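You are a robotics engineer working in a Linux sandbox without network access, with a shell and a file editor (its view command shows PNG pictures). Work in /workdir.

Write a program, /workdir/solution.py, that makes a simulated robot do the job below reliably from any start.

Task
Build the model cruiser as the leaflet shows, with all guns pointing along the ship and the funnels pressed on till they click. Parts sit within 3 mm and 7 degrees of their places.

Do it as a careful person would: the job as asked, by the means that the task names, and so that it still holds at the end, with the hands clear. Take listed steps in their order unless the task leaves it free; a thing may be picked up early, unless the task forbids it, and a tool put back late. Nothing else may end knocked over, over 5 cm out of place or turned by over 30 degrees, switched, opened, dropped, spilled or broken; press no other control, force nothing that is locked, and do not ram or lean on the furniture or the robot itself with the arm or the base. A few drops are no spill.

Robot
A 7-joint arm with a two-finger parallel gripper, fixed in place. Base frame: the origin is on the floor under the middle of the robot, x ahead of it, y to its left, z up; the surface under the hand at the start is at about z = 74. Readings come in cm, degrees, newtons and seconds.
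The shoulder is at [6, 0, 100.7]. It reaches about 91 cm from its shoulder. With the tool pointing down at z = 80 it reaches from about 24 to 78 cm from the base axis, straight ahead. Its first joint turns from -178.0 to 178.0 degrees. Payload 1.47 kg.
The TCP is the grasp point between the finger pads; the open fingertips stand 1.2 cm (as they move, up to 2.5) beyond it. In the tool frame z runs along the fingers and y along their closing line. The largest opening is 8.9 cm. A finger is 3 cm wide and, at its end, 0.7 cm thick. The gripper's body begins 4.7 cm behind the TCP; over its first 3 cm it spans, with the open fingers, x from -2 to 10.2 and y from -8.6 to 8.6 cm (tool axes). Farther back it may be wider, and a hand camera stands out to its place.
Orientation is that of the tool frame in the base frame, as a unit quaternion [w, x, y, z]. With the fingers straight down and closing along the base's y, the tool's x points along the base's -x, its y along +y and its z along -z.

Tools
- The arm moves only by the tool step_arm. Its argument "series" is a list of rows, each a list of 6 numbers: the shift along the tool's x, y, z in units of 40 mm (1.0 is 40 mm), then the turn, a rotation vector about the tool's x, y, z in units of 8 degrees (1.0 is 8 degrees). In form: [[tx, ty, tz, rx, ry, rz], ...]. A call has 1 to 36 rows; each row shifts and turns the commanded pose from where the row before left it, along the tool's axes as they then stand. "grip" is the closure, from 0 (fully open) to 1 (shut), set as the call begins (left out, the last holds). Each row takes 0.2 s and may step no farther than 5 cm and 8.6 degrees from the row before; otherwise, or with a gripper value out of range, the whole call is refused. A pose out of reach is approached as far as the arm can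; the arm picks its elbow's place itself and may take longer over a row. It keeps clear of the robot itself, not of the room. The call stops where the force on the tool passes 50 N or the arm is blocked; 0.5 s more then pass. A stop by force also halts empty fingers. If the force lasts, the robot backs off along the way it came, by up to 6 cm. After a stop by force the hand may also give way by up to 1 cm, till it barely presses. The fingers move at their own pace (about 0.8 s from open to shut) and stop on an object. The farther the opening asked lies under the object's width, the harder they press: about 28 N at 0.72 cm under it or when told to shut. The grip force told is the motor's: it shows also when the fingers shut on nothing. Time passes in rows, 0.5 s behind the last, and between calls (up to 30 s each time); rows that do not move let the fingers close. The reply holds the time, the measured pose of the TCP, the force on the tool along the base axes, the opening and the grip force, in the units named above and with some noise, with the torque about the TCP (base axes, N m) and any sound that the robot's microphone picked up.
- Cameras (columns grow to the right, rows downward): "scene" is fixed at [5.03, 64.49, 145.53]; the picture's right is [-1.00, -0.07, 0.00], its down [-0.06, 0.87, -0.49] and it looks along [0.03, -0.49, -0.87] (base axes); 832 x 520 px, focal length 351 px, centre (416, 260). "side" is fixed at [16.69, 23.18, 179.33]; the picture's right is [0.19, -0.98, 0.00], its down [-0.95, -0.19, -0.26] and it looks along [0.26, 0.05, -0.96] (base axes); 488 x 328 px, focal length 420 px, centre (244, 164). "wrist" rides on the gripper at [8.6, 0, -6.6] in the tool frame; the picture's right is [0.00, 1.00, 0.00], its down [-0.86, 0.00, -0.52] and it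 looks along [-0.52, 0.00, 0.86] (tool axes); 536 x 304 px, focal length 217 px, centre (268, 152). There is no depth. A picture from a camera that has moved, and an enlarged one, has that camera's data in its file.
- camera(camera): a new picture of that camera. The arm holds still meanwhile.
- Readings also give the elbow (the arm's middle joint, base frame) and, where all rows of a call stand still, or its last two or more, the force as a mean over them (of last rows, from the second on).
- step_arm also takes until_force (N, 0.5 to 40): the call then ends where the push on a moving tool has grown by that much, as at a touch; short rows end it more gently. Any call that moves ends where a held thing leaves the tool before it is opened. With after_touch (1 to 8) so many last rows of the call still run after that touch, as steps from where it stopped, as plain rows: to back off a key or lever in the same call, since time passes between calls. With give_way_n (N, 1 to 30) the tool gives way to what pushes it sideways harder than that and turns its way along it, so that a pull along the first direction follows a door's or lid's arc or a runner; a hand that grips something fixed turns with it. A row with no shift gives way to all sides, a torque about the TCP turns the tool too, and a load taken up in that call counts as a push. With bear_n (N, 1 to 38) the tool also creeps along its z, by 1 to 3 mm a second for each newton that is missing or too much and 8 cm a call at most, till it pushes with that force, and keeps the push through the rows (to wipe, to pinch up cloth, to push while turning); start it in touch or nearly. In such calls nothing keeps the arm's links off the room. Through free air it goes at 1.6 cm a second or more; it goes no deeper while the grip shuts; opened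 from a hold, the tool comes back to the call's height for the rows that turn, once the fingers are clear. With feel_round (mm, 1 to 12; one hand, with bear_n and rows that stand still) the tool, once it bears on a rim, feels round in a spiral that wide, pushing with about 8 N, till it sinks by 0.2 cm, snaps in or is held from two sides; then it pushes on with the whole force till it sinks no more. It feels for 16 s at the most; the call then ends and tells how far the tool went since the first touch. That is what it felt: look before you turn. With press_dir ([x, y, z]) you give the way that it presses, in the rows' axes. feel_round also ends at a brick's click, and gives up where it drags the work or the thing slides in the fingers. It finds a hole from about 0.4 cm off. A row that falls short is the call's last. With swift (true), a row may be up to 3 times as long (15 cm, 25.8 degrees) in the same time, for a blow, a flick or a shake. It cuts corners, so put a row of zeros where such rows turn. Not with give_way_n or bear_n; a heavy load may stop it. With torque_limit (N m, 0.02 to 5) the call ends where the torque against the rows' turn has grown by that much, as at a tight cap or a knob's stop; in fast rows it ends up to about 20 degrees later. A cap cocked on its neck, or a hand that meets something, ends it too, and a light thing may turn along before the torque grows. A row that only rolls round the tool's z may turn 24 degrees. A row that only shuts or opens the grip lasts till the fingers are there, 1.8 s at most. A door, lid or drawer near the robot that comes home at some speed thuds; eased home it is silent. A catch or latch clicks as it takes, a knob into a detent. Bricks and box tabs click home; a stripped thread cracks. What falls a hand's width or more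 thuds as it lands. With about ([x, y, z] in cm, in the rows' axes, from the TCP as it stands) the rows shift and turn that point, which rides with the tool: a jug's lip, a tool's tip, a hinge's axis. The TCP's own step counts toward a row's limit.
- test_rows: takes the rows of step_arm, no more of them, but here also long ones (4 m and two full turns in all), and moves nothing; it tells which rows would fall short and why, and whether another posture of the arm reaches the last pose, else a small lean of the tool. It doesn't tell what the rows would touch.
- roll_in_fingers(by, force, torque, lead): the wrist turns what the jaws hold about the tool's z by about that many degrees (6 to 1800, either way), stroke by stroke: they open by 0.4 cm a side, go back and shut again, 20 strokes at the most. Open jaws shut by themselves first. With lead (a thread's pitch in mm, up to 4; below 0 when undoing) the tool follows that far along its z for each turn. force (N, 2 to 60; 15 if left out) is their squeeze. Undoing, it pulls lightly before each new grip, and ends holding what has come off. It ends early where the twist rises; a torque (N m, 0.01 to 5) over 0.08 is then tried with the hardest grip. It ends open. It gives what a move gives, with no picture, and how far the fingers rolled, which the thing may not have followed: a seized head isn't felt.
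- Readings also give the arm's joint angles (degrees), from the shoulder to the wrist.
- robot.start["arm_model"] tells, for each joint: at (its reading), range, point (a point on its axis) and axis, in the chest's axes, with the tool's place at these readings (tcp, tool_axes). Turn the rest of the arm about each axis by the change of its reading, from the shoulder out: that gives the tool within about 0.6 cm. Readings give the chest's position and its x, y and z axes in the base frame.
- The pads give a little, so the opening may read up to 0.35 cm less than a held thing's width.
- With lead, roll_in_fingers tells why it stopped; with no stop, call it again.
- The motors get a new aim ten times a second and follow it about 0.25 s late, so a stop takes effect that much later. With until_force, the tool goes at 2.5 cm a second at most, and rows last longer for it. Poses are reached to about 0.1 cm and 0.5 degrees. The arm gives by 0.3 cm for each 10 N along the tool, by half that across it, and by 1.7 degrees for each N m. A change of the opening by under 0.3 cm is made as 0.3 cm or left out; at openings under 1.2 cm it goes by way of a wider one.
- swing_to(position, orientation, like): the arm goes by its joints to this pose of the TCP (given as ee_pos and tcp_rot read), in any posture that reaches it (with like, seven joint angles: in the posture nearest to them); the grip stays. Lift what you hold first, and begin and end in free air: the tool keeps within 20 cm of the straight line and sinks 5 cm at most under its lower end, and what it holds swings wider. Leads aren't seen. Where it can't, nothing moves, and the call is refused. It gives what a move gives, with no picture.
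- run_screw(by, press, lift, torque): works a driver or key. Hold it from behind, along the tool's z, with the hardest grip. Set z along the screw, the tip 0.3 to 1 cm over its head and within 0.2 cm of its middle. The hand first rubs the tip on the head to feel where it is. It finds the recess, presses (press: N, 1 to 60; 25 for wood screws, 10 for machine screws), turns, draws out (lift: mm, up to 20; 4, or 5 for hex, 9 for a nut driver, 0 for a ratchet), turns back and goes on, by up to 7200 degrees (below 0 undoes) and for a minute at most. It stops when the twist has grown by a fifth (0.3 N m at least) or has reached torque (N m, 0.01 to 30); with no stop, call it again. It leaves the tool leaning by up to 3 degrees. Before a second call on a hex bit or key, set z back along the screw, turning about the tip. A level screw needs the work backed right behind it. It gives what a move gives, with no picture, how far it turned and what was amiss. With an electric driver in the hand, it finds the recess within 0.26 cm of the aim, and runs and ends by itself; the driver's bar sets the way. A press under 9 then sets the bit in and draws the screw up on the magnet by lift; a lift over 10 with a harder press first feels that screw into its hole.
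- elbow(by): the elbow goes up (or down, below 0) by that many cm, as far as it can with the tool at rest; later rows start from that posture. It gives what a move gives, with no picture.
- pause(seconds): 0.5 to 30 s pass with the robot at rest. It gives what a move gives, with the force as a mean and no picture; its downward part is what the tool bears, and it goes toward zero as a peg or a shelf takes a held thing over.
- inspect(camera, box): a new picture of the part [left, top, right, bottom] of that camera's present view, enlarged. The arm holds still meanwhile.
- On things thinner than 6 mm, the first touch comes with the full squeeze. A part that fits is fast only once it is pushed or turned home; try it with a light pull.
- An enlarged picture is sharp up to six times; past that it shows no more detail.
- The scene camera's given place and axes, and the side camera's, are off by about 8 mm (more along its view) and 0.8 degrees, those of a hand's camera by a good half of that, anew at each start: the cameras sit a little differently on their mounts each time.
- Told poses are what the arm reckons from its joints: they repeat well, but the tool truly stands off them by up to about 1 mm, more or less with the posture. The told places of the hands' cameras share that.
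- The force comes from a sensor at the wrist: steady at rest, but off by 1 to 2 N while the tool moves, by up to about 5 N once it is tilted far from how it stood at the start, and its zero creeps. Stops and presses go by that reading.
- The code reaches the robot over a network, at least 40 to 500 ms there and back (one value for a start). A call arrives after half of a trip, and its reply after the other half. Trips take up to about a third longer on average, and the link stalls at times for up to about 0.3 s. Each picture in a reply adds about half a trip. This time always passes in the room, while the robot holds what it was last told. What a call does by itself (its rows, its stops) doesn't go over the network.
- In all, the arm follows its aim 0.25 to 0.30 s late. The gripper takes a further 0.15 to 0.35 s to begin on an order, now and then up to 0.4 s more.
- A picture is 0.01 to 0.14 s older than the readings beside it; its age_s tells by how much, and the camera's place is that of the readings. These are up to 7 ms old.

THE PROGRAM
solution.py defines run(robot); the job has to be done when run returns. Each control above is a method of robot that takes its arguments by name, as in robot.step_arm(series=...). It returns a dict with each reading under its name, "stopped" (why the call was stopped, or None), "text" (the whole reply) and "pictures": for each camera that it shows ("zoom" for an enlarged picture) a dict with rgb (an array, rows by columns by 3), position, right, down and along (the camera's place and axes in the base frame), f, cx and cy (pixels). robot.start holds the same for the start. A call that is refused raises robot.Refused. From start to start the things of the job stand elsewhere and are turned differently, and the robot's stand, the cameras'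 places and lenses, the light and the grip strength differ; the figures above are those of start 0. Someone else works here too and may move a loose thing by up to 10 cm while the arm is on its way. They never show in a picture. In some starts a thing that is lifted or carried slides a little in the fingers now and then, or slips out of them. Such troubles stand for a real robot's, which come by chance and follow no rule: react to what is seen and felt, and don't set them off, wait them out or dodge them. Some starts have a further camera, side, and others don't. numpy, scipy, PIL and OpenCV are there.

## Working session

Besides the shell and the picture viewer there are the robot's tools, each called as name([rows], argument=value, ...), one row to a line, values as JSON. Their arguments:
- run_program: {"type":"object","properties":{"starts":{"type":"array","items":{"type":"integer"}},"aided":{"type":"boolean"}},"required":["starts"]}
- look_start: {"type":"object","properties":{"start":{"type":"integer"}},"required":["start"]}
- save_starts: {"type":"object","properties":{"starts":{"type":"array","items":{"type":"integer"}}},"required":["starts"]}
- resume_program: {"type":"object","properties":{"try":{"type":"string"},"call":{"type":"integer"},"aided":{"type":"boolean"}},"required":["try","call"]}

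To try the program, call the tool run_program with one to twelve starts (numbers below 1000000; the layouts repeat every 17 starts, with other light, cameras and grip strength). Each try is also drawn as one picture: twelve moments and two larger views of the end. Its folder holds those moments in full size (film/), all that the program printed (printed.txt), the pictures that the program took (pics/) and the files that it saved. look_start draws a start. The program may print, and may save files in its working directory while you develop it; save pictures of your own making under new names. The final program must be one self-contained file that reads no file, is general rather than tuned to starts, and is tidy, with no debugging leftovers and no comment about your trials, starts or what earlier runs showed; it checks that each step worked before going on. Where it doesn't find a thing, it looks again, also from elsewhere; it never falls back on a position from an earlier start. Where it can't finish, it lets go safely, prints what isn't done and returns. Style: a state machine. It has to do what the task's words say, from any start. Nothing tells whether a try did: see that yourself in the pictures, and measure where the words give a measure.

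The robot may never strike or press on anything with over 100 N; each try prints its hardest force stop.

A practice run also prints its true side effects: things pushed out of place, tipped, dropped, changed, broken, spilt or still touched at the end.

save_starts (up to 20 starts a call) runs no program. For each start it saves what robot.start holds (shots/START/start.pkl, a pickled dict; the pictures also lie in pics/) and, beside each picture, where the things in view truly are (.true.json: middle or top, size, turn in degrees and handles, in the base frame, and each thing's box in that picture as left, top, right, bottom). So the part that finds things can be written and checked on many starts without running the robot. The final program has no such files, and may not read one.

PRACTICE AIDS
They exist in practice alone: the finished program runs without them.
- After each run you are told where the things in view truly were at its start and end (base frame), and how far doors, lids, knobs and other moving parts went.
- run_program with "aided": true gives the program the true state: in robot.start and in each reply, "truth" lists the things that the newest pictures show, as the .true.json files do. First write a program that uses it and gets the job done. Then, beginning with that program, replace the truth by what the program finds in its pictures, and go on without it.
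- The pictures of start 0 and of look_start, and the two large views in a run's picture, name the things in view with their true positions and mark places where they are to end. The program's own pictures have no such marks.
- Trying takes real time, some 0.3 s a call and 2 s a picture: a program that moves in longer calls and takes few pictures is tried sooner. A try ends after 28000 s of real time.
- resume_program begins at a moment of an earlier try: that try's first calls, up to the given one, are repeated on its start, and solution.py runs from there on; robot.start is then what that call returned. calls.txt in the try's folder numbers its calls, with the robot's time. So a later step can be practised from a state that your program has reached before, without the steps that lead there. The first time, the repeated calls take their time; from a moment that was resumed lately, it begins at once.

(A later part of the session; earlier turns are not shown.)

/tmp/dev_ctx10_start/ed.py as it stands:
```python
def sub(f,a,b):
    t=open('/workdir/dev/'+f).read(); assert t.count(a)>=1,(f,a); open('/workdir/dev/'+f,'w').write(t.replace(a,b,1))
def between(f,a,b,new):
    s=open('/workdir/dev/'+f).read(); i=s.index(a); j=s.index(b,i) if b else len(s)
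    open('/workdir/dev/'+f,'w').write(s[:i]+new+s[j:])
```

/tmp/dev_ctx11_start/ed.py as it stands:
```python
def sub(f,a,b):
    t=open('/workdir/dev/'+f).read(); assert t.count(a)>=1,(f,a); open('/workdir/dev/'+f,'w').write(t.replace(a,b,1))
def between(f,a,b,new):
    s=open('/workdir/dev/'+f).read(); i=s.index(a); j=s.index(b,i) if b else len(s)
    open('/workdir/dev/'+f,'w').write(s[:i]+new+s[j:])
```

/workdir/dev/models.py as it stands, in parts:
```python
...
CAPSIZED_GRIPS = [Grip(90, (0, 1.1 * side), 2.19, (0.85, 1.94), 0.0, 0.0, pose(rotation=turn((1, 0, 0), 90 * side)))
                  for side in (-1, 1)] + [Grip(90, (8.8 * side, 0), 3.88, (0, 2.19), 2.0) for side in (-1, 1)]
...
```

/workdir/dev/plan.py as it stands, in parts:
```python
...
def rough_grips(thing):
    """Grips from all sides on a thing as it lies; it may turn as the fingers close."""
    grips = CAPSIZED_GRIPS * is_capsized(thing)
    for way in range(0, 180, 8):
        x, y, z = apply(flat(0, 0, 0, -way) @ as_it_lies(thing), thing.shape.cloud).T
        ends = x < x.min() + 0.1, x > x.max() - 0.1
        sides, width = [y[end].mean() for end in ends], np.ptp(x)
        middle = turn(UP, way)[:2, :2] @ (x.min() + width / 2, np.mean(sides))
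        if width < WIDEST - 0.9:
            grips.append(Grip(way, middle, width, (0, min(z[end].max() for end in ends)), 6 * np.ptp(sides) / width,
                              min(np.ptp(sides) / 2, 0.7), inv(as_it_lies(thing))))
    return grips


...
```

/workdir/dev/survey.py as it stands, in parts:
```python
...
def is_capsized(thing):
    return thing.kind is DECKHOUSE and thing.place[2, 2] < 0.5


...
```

```bash
cd /workdir; sed -n 420,800p dev/job.py
```

```text
                    break
                if np.linalg.norm((place[:3, 3] - point)[:2]) < 8:
                    place = self.bench.fit(Thing(HULL, place), [self.wide_view], LEVEL, (1.2, 0.6, 0.4)).place
                    self.bench.things = [Thing(HULL, place)]
                    return State.SURVEY
                point = place[:3, 3] - DECK * UP
        return State.FINISH

    def survey(self):
        bench, hull = self.bench, self.bench.hull
        obstacles, self.spots = find_surroundings(self.wide_view, hull)
        bench.things += obstacles
        views = self.overlook_all()
        self.arm.straighten()
        near = [self.overlook(apply(hull.place, (x, 0, 0)), 24, twist, 0, 28)
                for x, twist in ((-13, -110), (13, -110), (13, 110), (-13, 110))]
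        of_hull = [view for view in [self.wide_view] + views + near
                   if view and view.shows(apply(hull.place, hull.shape.points)).mean() > 0.25]
        calibration = calibrate(hull, of_hull)
        if calibration is None:
            self.tries['survey'] += 1
            return State.FIND_HULL if self.tries['survey'] < 3 else State.FINISH
        hull.place, self.arm.mount = calibration
        for view in views + of_hull:
            view.remount(self.arm.mount)
        bench.white = np.median([colour for view in of_hull for paint, colour, area, upward in view.paints(hull)
                                 if paint == 'white' and upward > 0.9 and area > 200], axis=0)
        find_things(bench, views, self.missing())
        return State.SEARCH if self.missing() else State.CHOOSE

    def choose(self):
        self.seat = seat = next((s for s in SEATS if not self.is_done(s) and s.name not in self.given_up
                                 and s.base in self.built()), None)
        shuts_in = seat and seat.kind in (DECKHOUSE, BRIDGE) and not self.tries[seat.name]  # the small turrets
        if self.knocked or self.changed and (shuts_in or not seat):
            return State.INSPECT
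        if not seat:
            return State.FINISH
        self.plan, self.final = self.fetch_early(), False
        if not self.plan and self.tries[seat.name] < MOST_TRIES:
            self.tries[seat.name] += 1
            self.plan, self.final = self.plan_for(seat)
        if not self.plan and self.tries[seat.name] < MOST_TRIES and seat.name not in self.built():
            self.tries[seat.name] += MOST_TRIES // 3
            parts = self.loose(seat.kind)
            log('NO PLAN', seat.name, len(parts))  #DEV
            return self.look_for(parts[-1], tumbled=True) if parts else self.lose(self.lost_at)
        if not self.plan:
            log('GIVEN UP', seat.name)  #DEV
            self.given_up.add(seat.name)
            return State.CHOOSE
        log('PLAN', show(self.plan), self.final)  #DEV
        return State.APPROACH

    def search(self):
        """Looks for what is missing or has moved: first round the place where it was lost, then everywhere."""
        turn_of_search = self.tries['search']
        self.tries['search'] += 1
        if self.lost_at is not None and turn_of_search < 2:
            sides = [(110, 30, 0), (-110, 30, 0), (0, 30, 10)] if turn_of_search else [(0, 34, 20)]
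            point = np.r_[self.lost_at[:2], TABLE + DECK * self.over_ship(self.lost_at, 2)]
            views = [self.overlook(point, distance, twist, lean, 44) for twist, distance, lean in sides]
            views = [view for view in views if view]
        else:
            views = self.overlook_all(twist=(60, -60, 0)[turn_of_search % 3])
        dump('search', self, views)  #DEV
        self.forget_moved(views)
        self.find_seated(views)
        known, tumbled = len(self.bench.things), len(views) > 1
        find_things(self.bench, views, self.missing(), tumbled)
        log('SEARCHED', [k.name for k in self.missing()])  #DEV
        self.doubtful = [t for t in self.bench.things[known:]
                         if tumbled and not (t.kind in (HOLDER, MAST) and as_supplied(t))]
        return self.search_on()

    def search_on(self):
        if self.doubtful:
            return State.STUDY
        return State.SEARCH if self.missing() and self.tries['search'] < 5 else State.CHOOSE

    def study(self):
        """Looks closely, from up to three sides, at a part that a search has found: is it one, and which way up?"""
        thing, views = self.doubtful.pop(), []
        for twist in (0, 110, -110):
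            size = thing.shape.radius
            if self.travel(self.bench.viewpoint(thing.middle, 19 + size, twist, 0, self.arm.opening, thing)):
                views.append(self.arm.look(thing.middle, 3 * size + 12))
        self.bench = self.bench.without(thing)
        if views:
            dump('study', self, views)  #DEV
            fit = which_way_up(self.bench, thing, views)
            log('STUDIED', thing.kind.name, fit.score, fit.match, fit.thing.middle, fit.place[2, :3])  #DEV
            self.bench.things += [fit.thing] if fit.score > CLEARLY and fit.match > 0.58 else []
        return self.search_on()

    def approach(self):
        arm, plan, thing = self.arm, self.plan, self.plan.thing
        stand = backed(plan.pick)
        if self.bench.in_view(thing, stand, plan.opening) < (0.3 if thing.kind in (DECKHOUSE, MAST) else 0.6):
            stand = self.bench.viewpoint(thing.middle, 22, polar(stand)[5], 0, plan.opening, thing)
        if plan.opening < arm.opening or self.bench.clearance(arm.pose, plan.opening) >= ROOM:
            arm.set_fingers(plan.opening)
        if not self.travel(stand):
            return self.miss()
        arm.set_fingers(plan.opening)
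        view = arm.look(thing.middle, 3.5 * (thing.shape.radius + 0.9))
        spread = ANYHOW if not as_supplied(thing) else IN_HOLDER if thing.kind is MAST else ON_TABLE
        fit, scene = self.bench.fit(thing, [view], spread, FINE), self.bench.without(thing)
        if is_there(fit) and fit.score < 0.7 and thing.kind.folds == 1:  # it may point another way than it seemed to
            turned = [Thing(thing.kind, fit.place @ flat(0, 0, 0, yaw)) for yaw in range(12, 360, 12)]
            fit = max([fit] + [scene.fit(t, [view], spread, FINE, Fit) for t in turned], key=lambda f: f.score)
        log('SEEN', fit.score, fit.match, fit.values); keep('pick', view, [Thing(thing.kind, fit.place)], self.bench.without(thing).things)  #DEV
        if not is_there(fit):
            if thing.seat:
                self.knocked = True
                return State.CHOOSE
            arm.straight(backed(arm.pose, 3))
            return self.look_for(thing)
        change, shift = fit.place @ inv(thing.place), Thing(thing.kind, fit.place).middle - thing.middle
        thing.place = fit.place
        if np.linalg.norm(shift) > 0.6 or np.linalg.norm(six_of(change)[3:]) > 8:
            return State.CHOOSE
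        self.plan = plan._replace(pick=change @ plan.pick)
        return State.GRASP

    def grasp(self):
        arm, plan = self.arm, self.plan
        if not arm.is_at(backed(plan.pick)) and not self.travel(backed(plan.pick)):
            return self.miss()
        arm.straight(backed(plan.pick, 2.6), step=1.0)
        arm.straight(plan.pick, step=0.25, until_force=TOUCH)
        off = (inv(arm.pose) @ plan.pick)[:3, 3]
        if np.linalg.norm(off) < 0.25:
            arm.set_fingers(0 if plan.rough else plan.width - SQUEEZE)
            off = (inv(arm.pose) @ plan.pick)[:3, 3]
            log('GRIP', arm.opening, plan.width, arm.squeeze, off)  #DEV
            if arm.opening > 0.5 if plan.rough else abs(arm.opening - plan.width) < 0.45:
                aim = inv(self.seat_place(self.seat)) @ plan.goal if self.final else plan.goal
                self.load = Load(plan, arm.opening, shifted(plan.in_hand, off * (1, 0, 1)), aim, self.final)
                self.bench, self.changed, arm.clicked = self.bench.without(plan.thing), True, False
                if plan.thing.seat:
                    return State.PRESS
                self.lift()
                return State.CARRY
            arm.set_fingers(plan.opening)
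        log('MISSED', off)  #DEV
        arm.straight(backed(arm.pose))
        return self.miss()

    def carry(self):
        """Brings the part over its goal, so high that it touches nothing however it may have slid on the way."""
        load, bench, shape = self.load, self.bench, self.load.kind.shape
        load.counts['looks'] = 0
        hover = stand_off = shifted(self.goal() @ inv(load.in_hand), (load.kind.lead + HOVER) * UP)
        for up in np.arange(0.8, 10, 0.8):
            higher = from_polar(drawn_in(polar(shifted(hover, up * UP)))[0])
            if bench.gap(shape, stand_off @ load.in_hand, SWING) == SWING or \
                    bench.clearance(higher, load.width, (shape, load.in_hand), 0.2) < 0.2:
                break
            stand_off = higher
        if self.travel(stand_off):
            return State.ALIGN
        self.look_at_load()
        self.rise()
        return State.RETHINK

    def rethink(self):
        """Finds another way to the seat for the part as it now lies in the hand, or else a place on the mat."""
        load, bench = self.load, self.bench
        load.counts['rethinks'] += 1
        if load.final and load.counts['rethinks'] < 5:
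            place = self.seat_place(self.seat)
            goals = in_all_turns(load.kind, [(10 * up, shifted(place, up * UP)) for up in (0, 0.1, 0.2)])
            goal = plan_release(bench, load.kind, load.in_hand, load.width, goals)
            if goal is not None:
                load.aim = inv(place) @ goal
                return State.CARRY
        load.final = False
        load.counts['spots'] += 1
        places = free_frames(bench, self.held(), self.spots)[load.counts['spots'] // 2:]
        for rough, frames in itertools.product((load.rough, True), places):
            goals = [(cost + 4 * (1 - rest[2, 2]) + 8 * up, shifted(frame @ rest, up * UP))
                     for rest in ([as_it_lies(self.held())] if rough else rests(load.kind))
                     for up in (0, 0.3, 0.8, 1.5) for cost, frame in frames]
            aim = plan_release(bench, load.kind, load.in_hand, load.width, in_all_turns(load.kind, goals))
            if aim is not None:
                load.aim, load.rough = aim, rough
                return State.CARRY
        return State.FINISH

    def align(self):
        """Looks at the part in the fingers and at its seat, and brings the one just over the other."""
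        arm, load, before = self.arm, self.load, self.held()
        kind, lead = load.kind, load.kind.lead if load.final else 0.0
        if load.rough:
            load.target = load.aim[:3, 3]
            return State.LOWER
        load.counts['looks'] += 1
        views, fit = self.look_at_load()
        held, goal = self.held(), self.goal()
        if fit.match <= 0.45 and load.final:
            load.final = False
            return State.RETHINK
        if fit.slid:
            tool, swing = goal @ inv(load.in_hand), np.linalg.norm(six_of(inv(before.place) @ held.place)[3:])
            room = tightness(self.bench, Thing(kind, goal), tool, load.width, load.width + LET_GO, lead + HOVER)
            if swing > 8 or room == np.inf:
                return State.RETHINK
        load.target = goal[:3, 3]
        if load.final:
            base = self.locate_base(self.seat, views, self.bench.plus(held))
            if base is None:
                return State.FIND_AGAIN
            goal = base @ self.seat.offset @ load.aim
            load.target = base[:3, 3] + self.seat.offset[:3, 3] if kind is TUB else goal[:3, 3]
            keep('align', views[0], [held, Thing(self.built()[self.seat.base].kind, base)], self.bench.without(self.built()[self.seat.base]).things)  #DEV

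        entry = shifted(goal, lead * (goal[:3, 2] if kind is TUB else UP) + 0.5 * UP)
        error = np.linalg.norm((held.place[:3, 3] - entry[:3, 3])[:2])
        log('ERROR', error, six_of(inv(entry) @ held.place))  #DEV
        again = load.final and load.counts['looks'] < 6 and (load.counts['looks'] < 2 or error > 0.3)
        if again or not load.final or misplacement(HULL, held.place, entry)[1] > 0.7:
            tool = entry @ inv(load.in_hand)
            above = shifted(tool, np.clip(arm.pose[2, 3] - tool[2, 3], 0, HOVER - 0.5) * UP)
            arm.straight(above, tool, step=0.5, until_force=1.5 * TOUCH)
            self.check_load()
            if load.final and (arm.stopped or np.linalg.norm(arm.force) > 1.2 * TOUCH):  # something is in the way
                log('IN THE WAY', arm.force)  #DEV
                self.tries[self.seat.name] += 3
                load.final, self.knocked = False, True
                self.rise()
                return State.RETHINK
        if again:
            return State.ALIGN
        sight = unit((held.place - views[0].camera)[:3, 3] * (1, 1, 0))
        along, across = RETRIES[load.counts['landings'] % len(RETRIES)]
        self.centre(entry[:3, 3] + along * sight + across * np.cross(UP, sight))
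        return State.LOWER

    def centre(self, point):
        """Shifts the hand on the level till the foot of its load is over a point."""
        for _ in range(3):
            error = (point - self.held().place[:3, 3]) * (1, 1, 0)
            if np.abs(error).max() > 0.06:
                self.arm.shift(error)
        self.check_load()
        log('LEFT', (point - self.held().place[:3, 3])[:2])  #DEV

    def find_again(self):
        """Looks for the ship where it is not as expected."""
        self.tries['find again'] += 1
        twist = 40 * (self.tries['find again'] % 3 - 1)
        view = self.overlook(self.bench.hull.place[:3, 3] - DECK * UP, 46, twist, 20, None)
        score, place = find_hull(view) if view else (0, None)
        if score > 0.3:
            self.move_ship(place)
            ship = self.built().values()
            fit = self.bench.fit_together(ship, [view], pose(place[:3, 3]), LEVEL, (1.2, 0.6, 0.4, 0.2))
            self.move_ship(fit.change @ place)
        log('FOUND AGAIN', score, six_of(self.bench.hull.place))  #DEV
        self.knocked = True
        if not self.load:
            return State.CHOOSE
        self.load.counts['rethinks'] += 2
        return State.RETHINK

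    def lower(self):
        """Sets the part down, and tells from the height of the touch whether it has gone onto its seat."""
        arm, load = self.arm, self.load
        kind, lead = load.kind, load.kind.lead
        if kind is TUB and load.final and arm.shift(-2 * UP, step=0.1, until_force=TOUCH):
            self.centre(load.target)
        arm.shift(-(self.height() + 0.3) * UP, step=0.1, until_force=TOUCH)
        self.check_load()
        height = self.height()
        log('DOWN', height, arm.force, bool(arm.stopped), sound(arm.text))  #DEV
        if not load.final:
            return State.RELEASE
        if height < (0.3 if kind is FUNNEL else min(0.4 * lead, 0.35)):
            return State.PRESS if kind is FUNNEL else State.RELEASE
        load.counts['landings'] += 1
        if lead < 1 and height < lead + 0.5:
            # The touch shows how far off the part was misjudged along the line of sight.
            ray = self.held().middle - (arm.pose @ CAMERA)[:3, 3]
            excess = height - np.clip(height, lead - 0.15, lead)
            load.gripped = load.in_hand = shifted(load.in_hand, -excess / ray[2] * ray @ arm.pose[:3, :3])
        arm.shift(max(lead + 0.5 - self.height() + GIVE * arm.force[2], 0.3) * UP, step=0.5)
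        self.check_load()
        if load.counts['landings'] < len(RETRIES):
            load.counts['looks'] = 1
            return State.ALIGN
        load.final = False
        return State.RETHINK

    def press(self):
        """Pushes a funnel home, harder each time, till it is heard to click."""
        arm = self.arm
        for push in PRESSES:
            if not arm.clicked:
                arm.shift(-1.3 * GIVE * push * UP, step=0.1, until_force=push - max(arm.force[2], 0))
                self.check_load()
                log('PRESS', self.held().place[2, 3] - self.seat_place(self.seat)[2, 3], arm.force, bool(arm.stopped), sound(arm.text))  #DEV
        if arm.clicked:
            self.clicked.add(self.seat.name)
        else:
            self.tries[self.seat.name] += 2
        return State.RELEASE

    def release(self):
        arm, load, thing = self.arm, self.load, self.load.thing
        if arm.force[2] > 3:
            arm.shift(GIVE * (arm.force[2] - 1.5) * UP, step=0.3)
        thing.place, self.load = self.held().place, None
        self.bench.things.append(thing)
        if thing.kind in (MAST, TUB):  # a mast has to come to rest upright before the fingers leave it
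            arm.set_fingers(load.width + 0.3)
            arm.wait(1.0)
        arm.set_fingers(load.width + LET_GO)
        arm.straight(backed(arm.pose, 1.5), backed(arm.pose), step=1.0)
        if load.final:
            thing.seat, thing.place = self.seat, self.seat_place(self.seat)
            return State.CHECK
        thing.place = shifted(load.aim, (TABLE - lowest(thing.shape, load.aim)) * UP)
        return self.look_for(thing) if load.rough else State.CHOOSE

    def check(self):
        """Makes sure that the part sits right, in doubt also from another side."""
        thing = self.built()[self.seat.name]
        fit = self.examine(thing, (None, 90, -90))
        if not fit or not fit.on_ship:
            return State.FIND_AGAIN
        if not fit.right:
            self.unseat(thing, fit)
        return self.lose(self.lost_at) if not fit.right and self.missing() else State.CHOOSE

    def inspect(self):
        """Looks the whole ship over, and closely at each part that seems not to sit right."""
        self.changed = self.knocked = False
        self.tries['inspections'] += 1
        if self.tries['inspections'] > 20:
            return State.CHOOSE
        right, missing = set(), len(self.missing())
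        for x, twist in ((-14, -110), (0, -110), (14, -110), (14, 110), (0, 110), (-14, 110)):
            point = apply(self.bench.hull.place, (x, 0, 3))
            due = [t for t in self.built().values() if t.seat and t not in right and
                   abs(apply(inv(self.bench.hull.place), t.middle)[0] - x) <= 7]
            view = self.overlook(point, 25, twist, 0, 34) if due else None
            if view: dump('inspect', self, [view])  #DEV
            right.update(t for t in due if view and self.bench.in_view(t, view.tool, view.opening) > 0.4
                         and self.judge(t, [view]).right)
        for seat in SEATS:
            thing = self.built().get(seat.name)
            if thing and thing not in right and seat.name not in self.given_up:
                fit = self.examine(thing, (0, 90, -90))
                if fit and not fit.right:
                    self.unseat(thing, fit)
        return self.lose(self.lost_at) if len(self.missing()) > missing else State.CHOOSE

    def finish(self):
        if self.load:
            self.arm.shift((TABLE - lowest(self.load.kind.shape, self.held().place)) * UP, step=0.4, until_force=TOUCH)
            self.load.final, self.load.aim = False, self.held().place
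            self.release()
        self.rise()
        return State.DONE


def run(robot):
    robot = Counting(robot)  #DEV
    Builder(robot).run()
```

```bash
cd /workdir; cat /tmp/rt.py; cat dev/debug.py; cat dev/dy dev/rs dev/b; grep -n "CAPSIZED" -B2 -A6 dev/models.py; grep -n "def is_capsized" -A6 dev/survey.py
```

```text
__name__='x'; exec(open('/tmp/sim.py').read())
src=open('/workdir/dev/debug.py').read(); exec(src[src.index('def show'):src.index('KEPT = ')])
L=layouts()
for seed in range(int(sys.argv[1]),int(sys.argv[2]),2):
    rng=np.random.default_rng(seed); n=sorted(L)[seed%len(L)]
    B=next(b for b in map(builder,L[n]) if b.seat and b.seat.kind is DECKHOUSE)
    t=B.loose(DECKHOUSE)[0]; scene=B.bench.without(t); k=[1,1,2,3][seed//2%4]
    for _ in range(200):
        P=on_table(B.bench.hull)@flat(rng.normal(0,2),-rng.uniform(8,20),0,rng.normal(0,10))@rests(DECKHOUSE)[k]
        if scene.gap(t.shape,P,0.3)>=0.3: break
    t.place=P; t0=time.process_time()
    p=plan_righting(B.bench,t,B.spots); t1=time.process_time()-t0
    out=''
    if p:
        load=(t.shape,p.in_hand); sc=B.bench.without(t)
        r=sc.route(polar(shifted(p.pick,3.5*UP)),polar(shifted(p.goal@inv(p.in_hand),2.2*UP)),p.width,load,(2*SWING,SWING,ROOM))
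        out=show(p)+' route %s'%(r and (len(r),round(max(T[2,3] for T in r)-TABLE)),)
    print(seed,'L%d'%n,'rest',k,apply(inv(B.bench.hull.place),t.middle).round(1)[:2],'%.0fs'%t1,out,flush=True)
import pickle, time, re  #DEV
np.set_printoptions(precision=2, suppress=True, linewidth=200)  #DEV
LOG = open('log.txt', 'w')  #DEV
def log(*a):  #DEV
    print('%6.1f' % time.process_time(), *[round(x, 3) if isinstance(x, float) else x for x in a], file=LOG, flush=True)  #DEV
def sound(t):  #DEV
    return ' | '.join(l for l in t.split('\n') if re.search('sound|hear|click|thud|short|felt|sank', l))  #DEV
def show(p):  #DEV
    a, b = Posture(p.pick), Posture(p.goal @ inv(p.in_hand))  #DEV
    return '%s cost %.1f w %.1f/%.1f lean %.0f %.0f str %.1f %.1f tw %.0f %.0f tilt %.1f pad %s at %s' % (p.thing.kind.name, p.cost, p.width, p.opening, a.lean[0], b.lean[0], a.stretch[0], b.stretch[0], a.joints[0, 6], b.joints[0, 6], angle(p.goal[:3, 2], UP), p.in_hand[:3, 3].round(1), p.thing.middle)  #DEV
KEPT = [0]  #DEV
def keep(name, view, things, others):  #DEV
    im = (255 * (view.image[:, :, ::-1].clip(0, 255) / 255.) ** .7).astype('u1')  #DEV
    for k, t in enumerate(things):  #DEV
        s = view.sighting(t.shape, t.place, [o for o in list(things) + list(others) if o is not t])  #DEV
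        for u, v in s.samples()[1]: cv2.circle(im, (int(round(u * 8)), int(round(v * 8))), 5, (255, 255, 0) if k else (255, 0, 255), -1, cv2.LINE_AA, 3)  #DEV
    KEPT[0] += 1; cv2.imwrite('k%03d_%s.jpg' % (KEPT[0], name), im); log('   kept', KEPT[0])  #DEV
DUMPS = [0]  #DEV
def dump(name, b, views):  #DEV
    DUMPS[0] += 1; log('   dump', DUMPS[0])  #DEV
    pickle.dump(dict(plain(b), pose=b.arm.pose, truth=b.robot.truths[-len(views):], load=b.load and dict(b.load.__dict__, thing=None, kind=b.load.kind.name), seat=b.seat.name if b.seat else None,  #DEV
        views=[(v.tool, v.f, v.centre, v.opening, cv2.imencode('.png', v.raw)[1]) for v in views]), open('d%03d_%s.pkl' % (DUMPS[0], name), 'wb'))  #DEV
RESUME = None  #DEV
class Counting:  #DEV
    def __init__(self, robot):  #DEV
        self.truths = []  #DEV
        self.real, self.calls, self.Refused, self.start = robot, 0, robot.Refused, robot.start  #DEV
        if RESUME: self.start = dict(robot.pause(seconds=0.5), pictures={'wrist': dict(rgb=np.zeros((304, 536, 3)), f=216.8, cx=268., cy=152.)})  #DEV
    def __getattr__(self, name):  #DEV
        def call(**k):  #DEV
            self.calls += 1  #DEV
            r = getattr(self.real, name)(**k)  #DEV
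            if name in ('inspect', 'camera'): self.truths.append(r.get('truth'))  #DEV
            return r  #DEV
        return call  #DEV
def plain(b):  #DEV
    T = [(t.kind.name, t.place, t.seat.name if t.seat else None, [dict(s.__dict__, patches=[]) for s in t.shape.solids] if t.kind.name == 'obstacle' else None) for t in b.bench.things]  #DEV
    return dict(things=T, white=b.bench.white, mount=b.arm.mount, spots=b.spots, tries=b.tries, given_up=b.given_up, clicked=b.clicked)  #DEV
def things_of(d):  #DEV
    out = []  #DEV
    for name, place, seat, solids in d['things']:  #DEV
        if solids:  #DEV
            S = [Solid.__new__(Solid) for _ in solids]  #DEV
            for s, x in zip(S, solids): s.__dict__.update(x, patches=[])  #DEV
            out.append(obstacle(place, *S))  #DEV
        else:  #DEV
            out.append(Thing(next(k for k in KINDS + (HULL,) if k.name == name), place)); out[-1].seat = next((s for s in SEATS if s.name == seat), None)  #DEV
    return out  #DEV
def checkpoint(b):  #DEV
    pickle.dump(plain(b), open('c%04d.pkl' % b.robot.calls, 'wb'))  #DEV
def restore(b):  #DEV
    d = pickle.loads(RESUME)  #DEV
    b.bench, b.arm.mount, b.spots, b.tries, b.given_up = Bench(things_of(d), d['white']), d['mount'], d['spots'], d['tries'], d['given_up']  #DEV
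    b.clicked, b.changed = d.get('clicked') or {t.seat.name for t in b.bench.of_kind(FUNNEL) if t.seat}, True  #DEV
    return State.CHOOSE  #DEV
TROUBLE = 0  #DEV
DROPS = {}  #DEV
DROP_Y, STOP_AT = None, None  #DEV
def trouble(b, route):  #DEV
    if DROP_Y is not None:  #DEV
        if b.seat.name in DROPS or not b.load.final or b.seat.kind is not DECKHOUSE: return route  #DEV
        ys = [abs(apply(inv(b.bench.hull.place) @ T @ b.load.in_hand, b.load.kind.shape.middle)[1]) for T in route]  #DEV
        k = next((k for k, y in enumerate(ys) if y < DROP_Y), None)  #DEV
        if not k: return route  #DEV
        DROPS[b.seat.name] = 1  #DEV
        mid = route[k - 1] @ nudge(six_of(inv(route[k - 1]) @ route[k]) * (ys[k - 1] - DROP_Y) / (ys[k - 1] - ys[k]))  #DEV
        b.arm.follow(route[:k] + [mid]); log('TROUBLE', b.seat.name, k, len(route), apply(inv(b.bench.hull.place), b.held().middle))  #DEV
        b.arm.set_fingers(b.load.width + 0.6); b.arm.set_fingers(b.load.width - SQUEEZE)  #DEV
        b.check_load(); return route[k:]  #DEV
    rng = DROPS.setdefault('rng', np.random.default_rng(int(1000 * abs(b.bench.hull.place[0, 3])) % 9973))  #DEV
    if b.seat.name in DROPS or len(route) < 8 or not b.load.final: return route  #DEV
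    DROPS[b.seat.name] = 1  #DEV
    if rng.random() > TROUBLE: return route  #DEV
    k = min(int(len(route) * rng.uniform(0.3, 1.0)), len(route) - 2)  #DEV
    b.arm.follow(route[:k]); log('TROUBLE', b.seat.name, k, len(route), b.held().middle)  #DEV
    b.arm.follow(route[k:k + 3] + route[k + 2:k + 3] * 2, grip=b.arm.closure(b.load.width + 0.6)); b.arm.set_fingers(b.load.width - SQUEEZE)  #DEV
    b.check_load(); return route[k + 3:] or route[-1:]  #DEV
#!/bin/bash
# dy run call y : resume build that drops the deckhouse y cm from the centre line and stops at the bridge
cd /workdir; dev/rs $1 $2; sed -i "s/^TROUBLE = 0 /TROUBLE = 1 /; s/^DROP_Y, STOP_AT = None, None/DROP_Y, STOP_AT = $3, 'bridge'/" solution.py
#!/usr/bin/env python3
# rs run call [extra modules]: build solution.py so that it resumes from that checkpoint
import sys,glob,os
f=glob.glob(f'/workdir/runs/{sys.argv[1]}/c{int(sys.argv[2]):04d}.pkl')[0]
os.system('/workdir/dev/build.sh bench.py survey.py plan.py job.py '+' '.join(sys.argv[3:]))
s=open('/workdir/solution.py').read().replace('RESUME = None','RESUME = %r'%open(f,'rb').read()); open('/workdir/solution.py','w').write(s)
#!/bin/bash
/workdir/dev/build.sh $1 bench.py survey.py plan.py job.py
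162-
163-# A deckhouse on its side is taken by its foot and its deck, one that is upside down by an end.
164:CAPSIZED_GRIPS = [Grip(90, (0, 1.1 * side), 2.19, (0.85, 1.94), 0.0, 0.0, pose(rotation=turn((1, 0, 0), 90 * side)))
165-                  for side in (-1, 1)] + [Grip(90, (8.8 * side, 0), 3.88, (0, 2.19), 2.0) for side in (-1, 1)]
166-KINDS = (DECKHOUSE, HOLDER, SMALL_TURRET, LIFEBOAT, TWIN_TURRET, BRIDGE, WHEELHOUSE, FUNNEL, MAST, TUB)
167-
168-# The leaflet's steps: each seat is a kind of part, the seat or hull that it stands on, and where.
169-Seat = collections.namedtuple('Seat', 'name kind base offset')
170-SEATS = [
134:def is_capsized(thing):
135-    return thing.kind is DECKHOUSE and thing.place[2, 2] < 0.5
136-
137-
138-def turns_for(kind, rest):
139-    """Yaws that are close enough for no edge of the thing to slip between them."""
140-    radius = np.linalg.norm(apply(rest, kind.shape.corners)[:, :2], axis=1).max()
```

```bash
cd /workdir; cp -r dev /tmp/dev_ctx12_start; python3 - <<'E'
exec(open('dev/ed.py').read())
sub('plan.py',"grips = CAPSIZED_GRIPS * is_capsized(thing)","grips = list(CAPSIZED_GRIPS) if is_capsized(thing) else []")
E
dev/b; cat /tmp/sim.py | head -40; (timeout 500 python3 /tmp/rt.py 0 16 > /tmp/rt0.txt 2>&1 &) ; timeout 500 python3 /tmp/rt.py 1 16 > /tmp/rt1.txt 2>&1; sleep 5; cat /tmp/rt0.txt /tmp/rt1.txt
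```

```text
2474 ../solution.py
exec(open('/workdir/dev/replay.py').read())
import sys, time, os
def log(*a): pass
def layouts():
    out={}
    for run in sorted(glob.glob('/workdir/runs/0[23]*_start*'))[::-1]:
        n=int(run.split('start')[1])%17
        if n in out or run.split('/')[-1][:3] in ('028','031','029','034','026') or run.endswith('start85') or run.endswith('start69'): continue
        fs=sorted(glob.glob(run+'/c0*.pkl'))
        if len(fs)>=19 and 'The cruiser is built' in open(run+'/printed.txt').read(): out[n]=fs
    return out
def builder(f):
    d=pickle.load(open(f,'rb'))
    B=Builder.__new__(Builder); B.bench=Bench(things_of(d),d['white']); B.spots=d['spots']; B.tries=collections.Counter(); B.clicked=set(d['clicked']); B.given_up=set()
    B.seat=next((s for s in SEATS if not B.is_done(s)),None)
    return B
def case(seed,L):
    rng=np.random.default_rng(seed)
    while True:
        n=rng.choice(sorted(L)); f=rng.choice(L[n]); B=builder(f)
        if not B.seat: continue
        parts=B.loose(B.seat.kind)
        if not parts: continue
        t=parts[rng.integers(len(parts))]
        group=[t] if t.kind is not MAST else B.loose(MAST,HOLDER)
        if t.kind is MAST: t=B.loose(HOLDER)[0]
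        for _ in range(30):
            a=rng.uniform(0,360); d=rng.uniform(5,10); yaw=rng.uniform(-90,90) if t.kind is FUNNEL else rng.uniform(-15,15)
            ch=moved(np.eye(4),t.middle,(d*math.cos(a*DEG),d*math.sin(a*DEG),0,0,0,yaw))
            scene=B.bench.without(*group)
            p=apply(inv(B.bench.hull.place)@ch,t.middle)
            if scene.gap(t.shape,ch@t.place,1.0)>=1.0 and -34<p[0] and -33<p[1]<13: break
        else: continue
        for g in group: g.place=ch@g.place
        return n,f,B,t,p
def solve(B,t):
    """plan till all parts of the kind are in their seats"""
    story=[]; kind=B.seat.kind
    for o in B.loose(*KINDS): o.may_wait=o is not t
    for it in range(12):
0 L0 rest 1 [  0.3 -11.2] 1s deckhouse cost 24.7 w 3.9/5.6 lean 60 62 str 53.9 42.2 tw 146 -43 tilt 58.0 pad [5.1 0.  9. ] at [39.396 38.42  75.395] route (44, 28)
2 L2 rest 1 [  0.4 -11.6] 1s deckhouse cost 25.0 w 3.9/5.6 lean 50 56 str 56.9 50.8 tw -137 47 tilt 74.0 pad [6.3 0.  7.9] at [47.336 38.823 75.395] route (38, 28)
4 L4 rest 2 [ -1.3 -14.1] 1s deckhouse cost 5.6 w 2.2/3.9 lean 0 45 str 45.2 56.1 tw -96 118 tilt 45.0 pad [ 0.  -1.1  3.4] at [36.109 43.621 75.94 ] route (53, 22)
6 L6 rest 3 [  2.1 -12.1] 1s deckhouse cost 17.5 w 2.2/3.1 lean 43 56 str 60.4 61.3 tw 145 91 tilt 50.0 pad [-2.1 -1.1  3.2] at [44.56  42.886 75.94 ] route (25, 17)
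8 L8 rest 1 [ -1.9 -12.5] 1s deckhouse cost 26.5 w 3.9/4.8 lean 60 62 str 44.2 38.0 tw 157 36 tilt 58.0 pad [4.5 0.  9.1] at [43.293  5.17  75.395] route (34, 30)
10 L10 rest 1 [ -2.2 -10.5] 1s deckhouse cost 25.4 w 3.9/4.8 lean 63 59 str 52.3 54.5 tw -144 44 tilt 58.0 pad [4.8 0.  9.3] at [40.635 44.985 75.395] route (38, 26)
12 L12 rest 2 [-1.3 -9.4] 2s deckhouse cost 7.4 w 2.2/3.1 lean 0 45 str 44.8 55.9 tw 84 -111 tilt 45.0 pad [0.  1.1 3.4] at [47.319 32.49  75.94 ] route (54, 19)
14 L14 rest 3 [  1.4 -12.3] 1s deckhouse cost 8.8 w 2.2/3.9 lean 25 50 str 51.4 39.1 tw -49 -29 tilt 45.0 pad [1.4 1.1 3.4] at [43.581 39.072 75.94 ] route (45, 19)
1 L1 rest 1 [  0.7 -19.4] 1s deckhouse cost 24.2 w 3.9/5.6 lean 57 57 str 51.4 45.7 tw -142 57 tilt 66.0 pad [5.5 0.  8.8] at [32.712 49.838 75.395] route (41, 25)
3 L3 rest 1 [-1.1 -9.1] 5s 
5 L5 rest 2 [ 0.8 -8.6] 33s 
7 L7 rest 3 [ -1.8 -11.6] 1s deckhouse cost 7.1 w 2.2/3.9 lean 0 45 str 47.9 58.5 tw 104 120 tilt 45.0 pad [-0.4 -1.1  3.4] at [41.789 41.973 75.94 ] route (25, 16)
9 L9 rest 1 [ -1.6 -11.4] 1s deckhouse cost 25.6 w 3.9/5.6 lean 60 62 str 42.4 46.7 tw -151 42 tilt 58.0 pad [4.5 0.  9.1] at [34.986 41.859 75.395] route (38, 27)
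11 L11 rest 1 [  0.1 -14. ] 1s deckhouse cost 23.3 w 3.9/5.6 lean 60 62 str 54.8 45.5 tw 144 -44 tilt 58.0 pad [5.1 0.  9. ] at [37.909 42.433 75.395] route (39, 25)
13 L13 rest 2 [  3.7 -18.3] 2s deckhouse cost 6.5 w 2.2/3.9 lean 22 49 str 37.0 54.4 tw 124 -85 tilt 45.0 pad [-0.1  1.1  3.4] at [33.912 33.33  75.94 ] route (41, 16)
15 L15 rest 3 [-2.9 -8.5] 28s 
```

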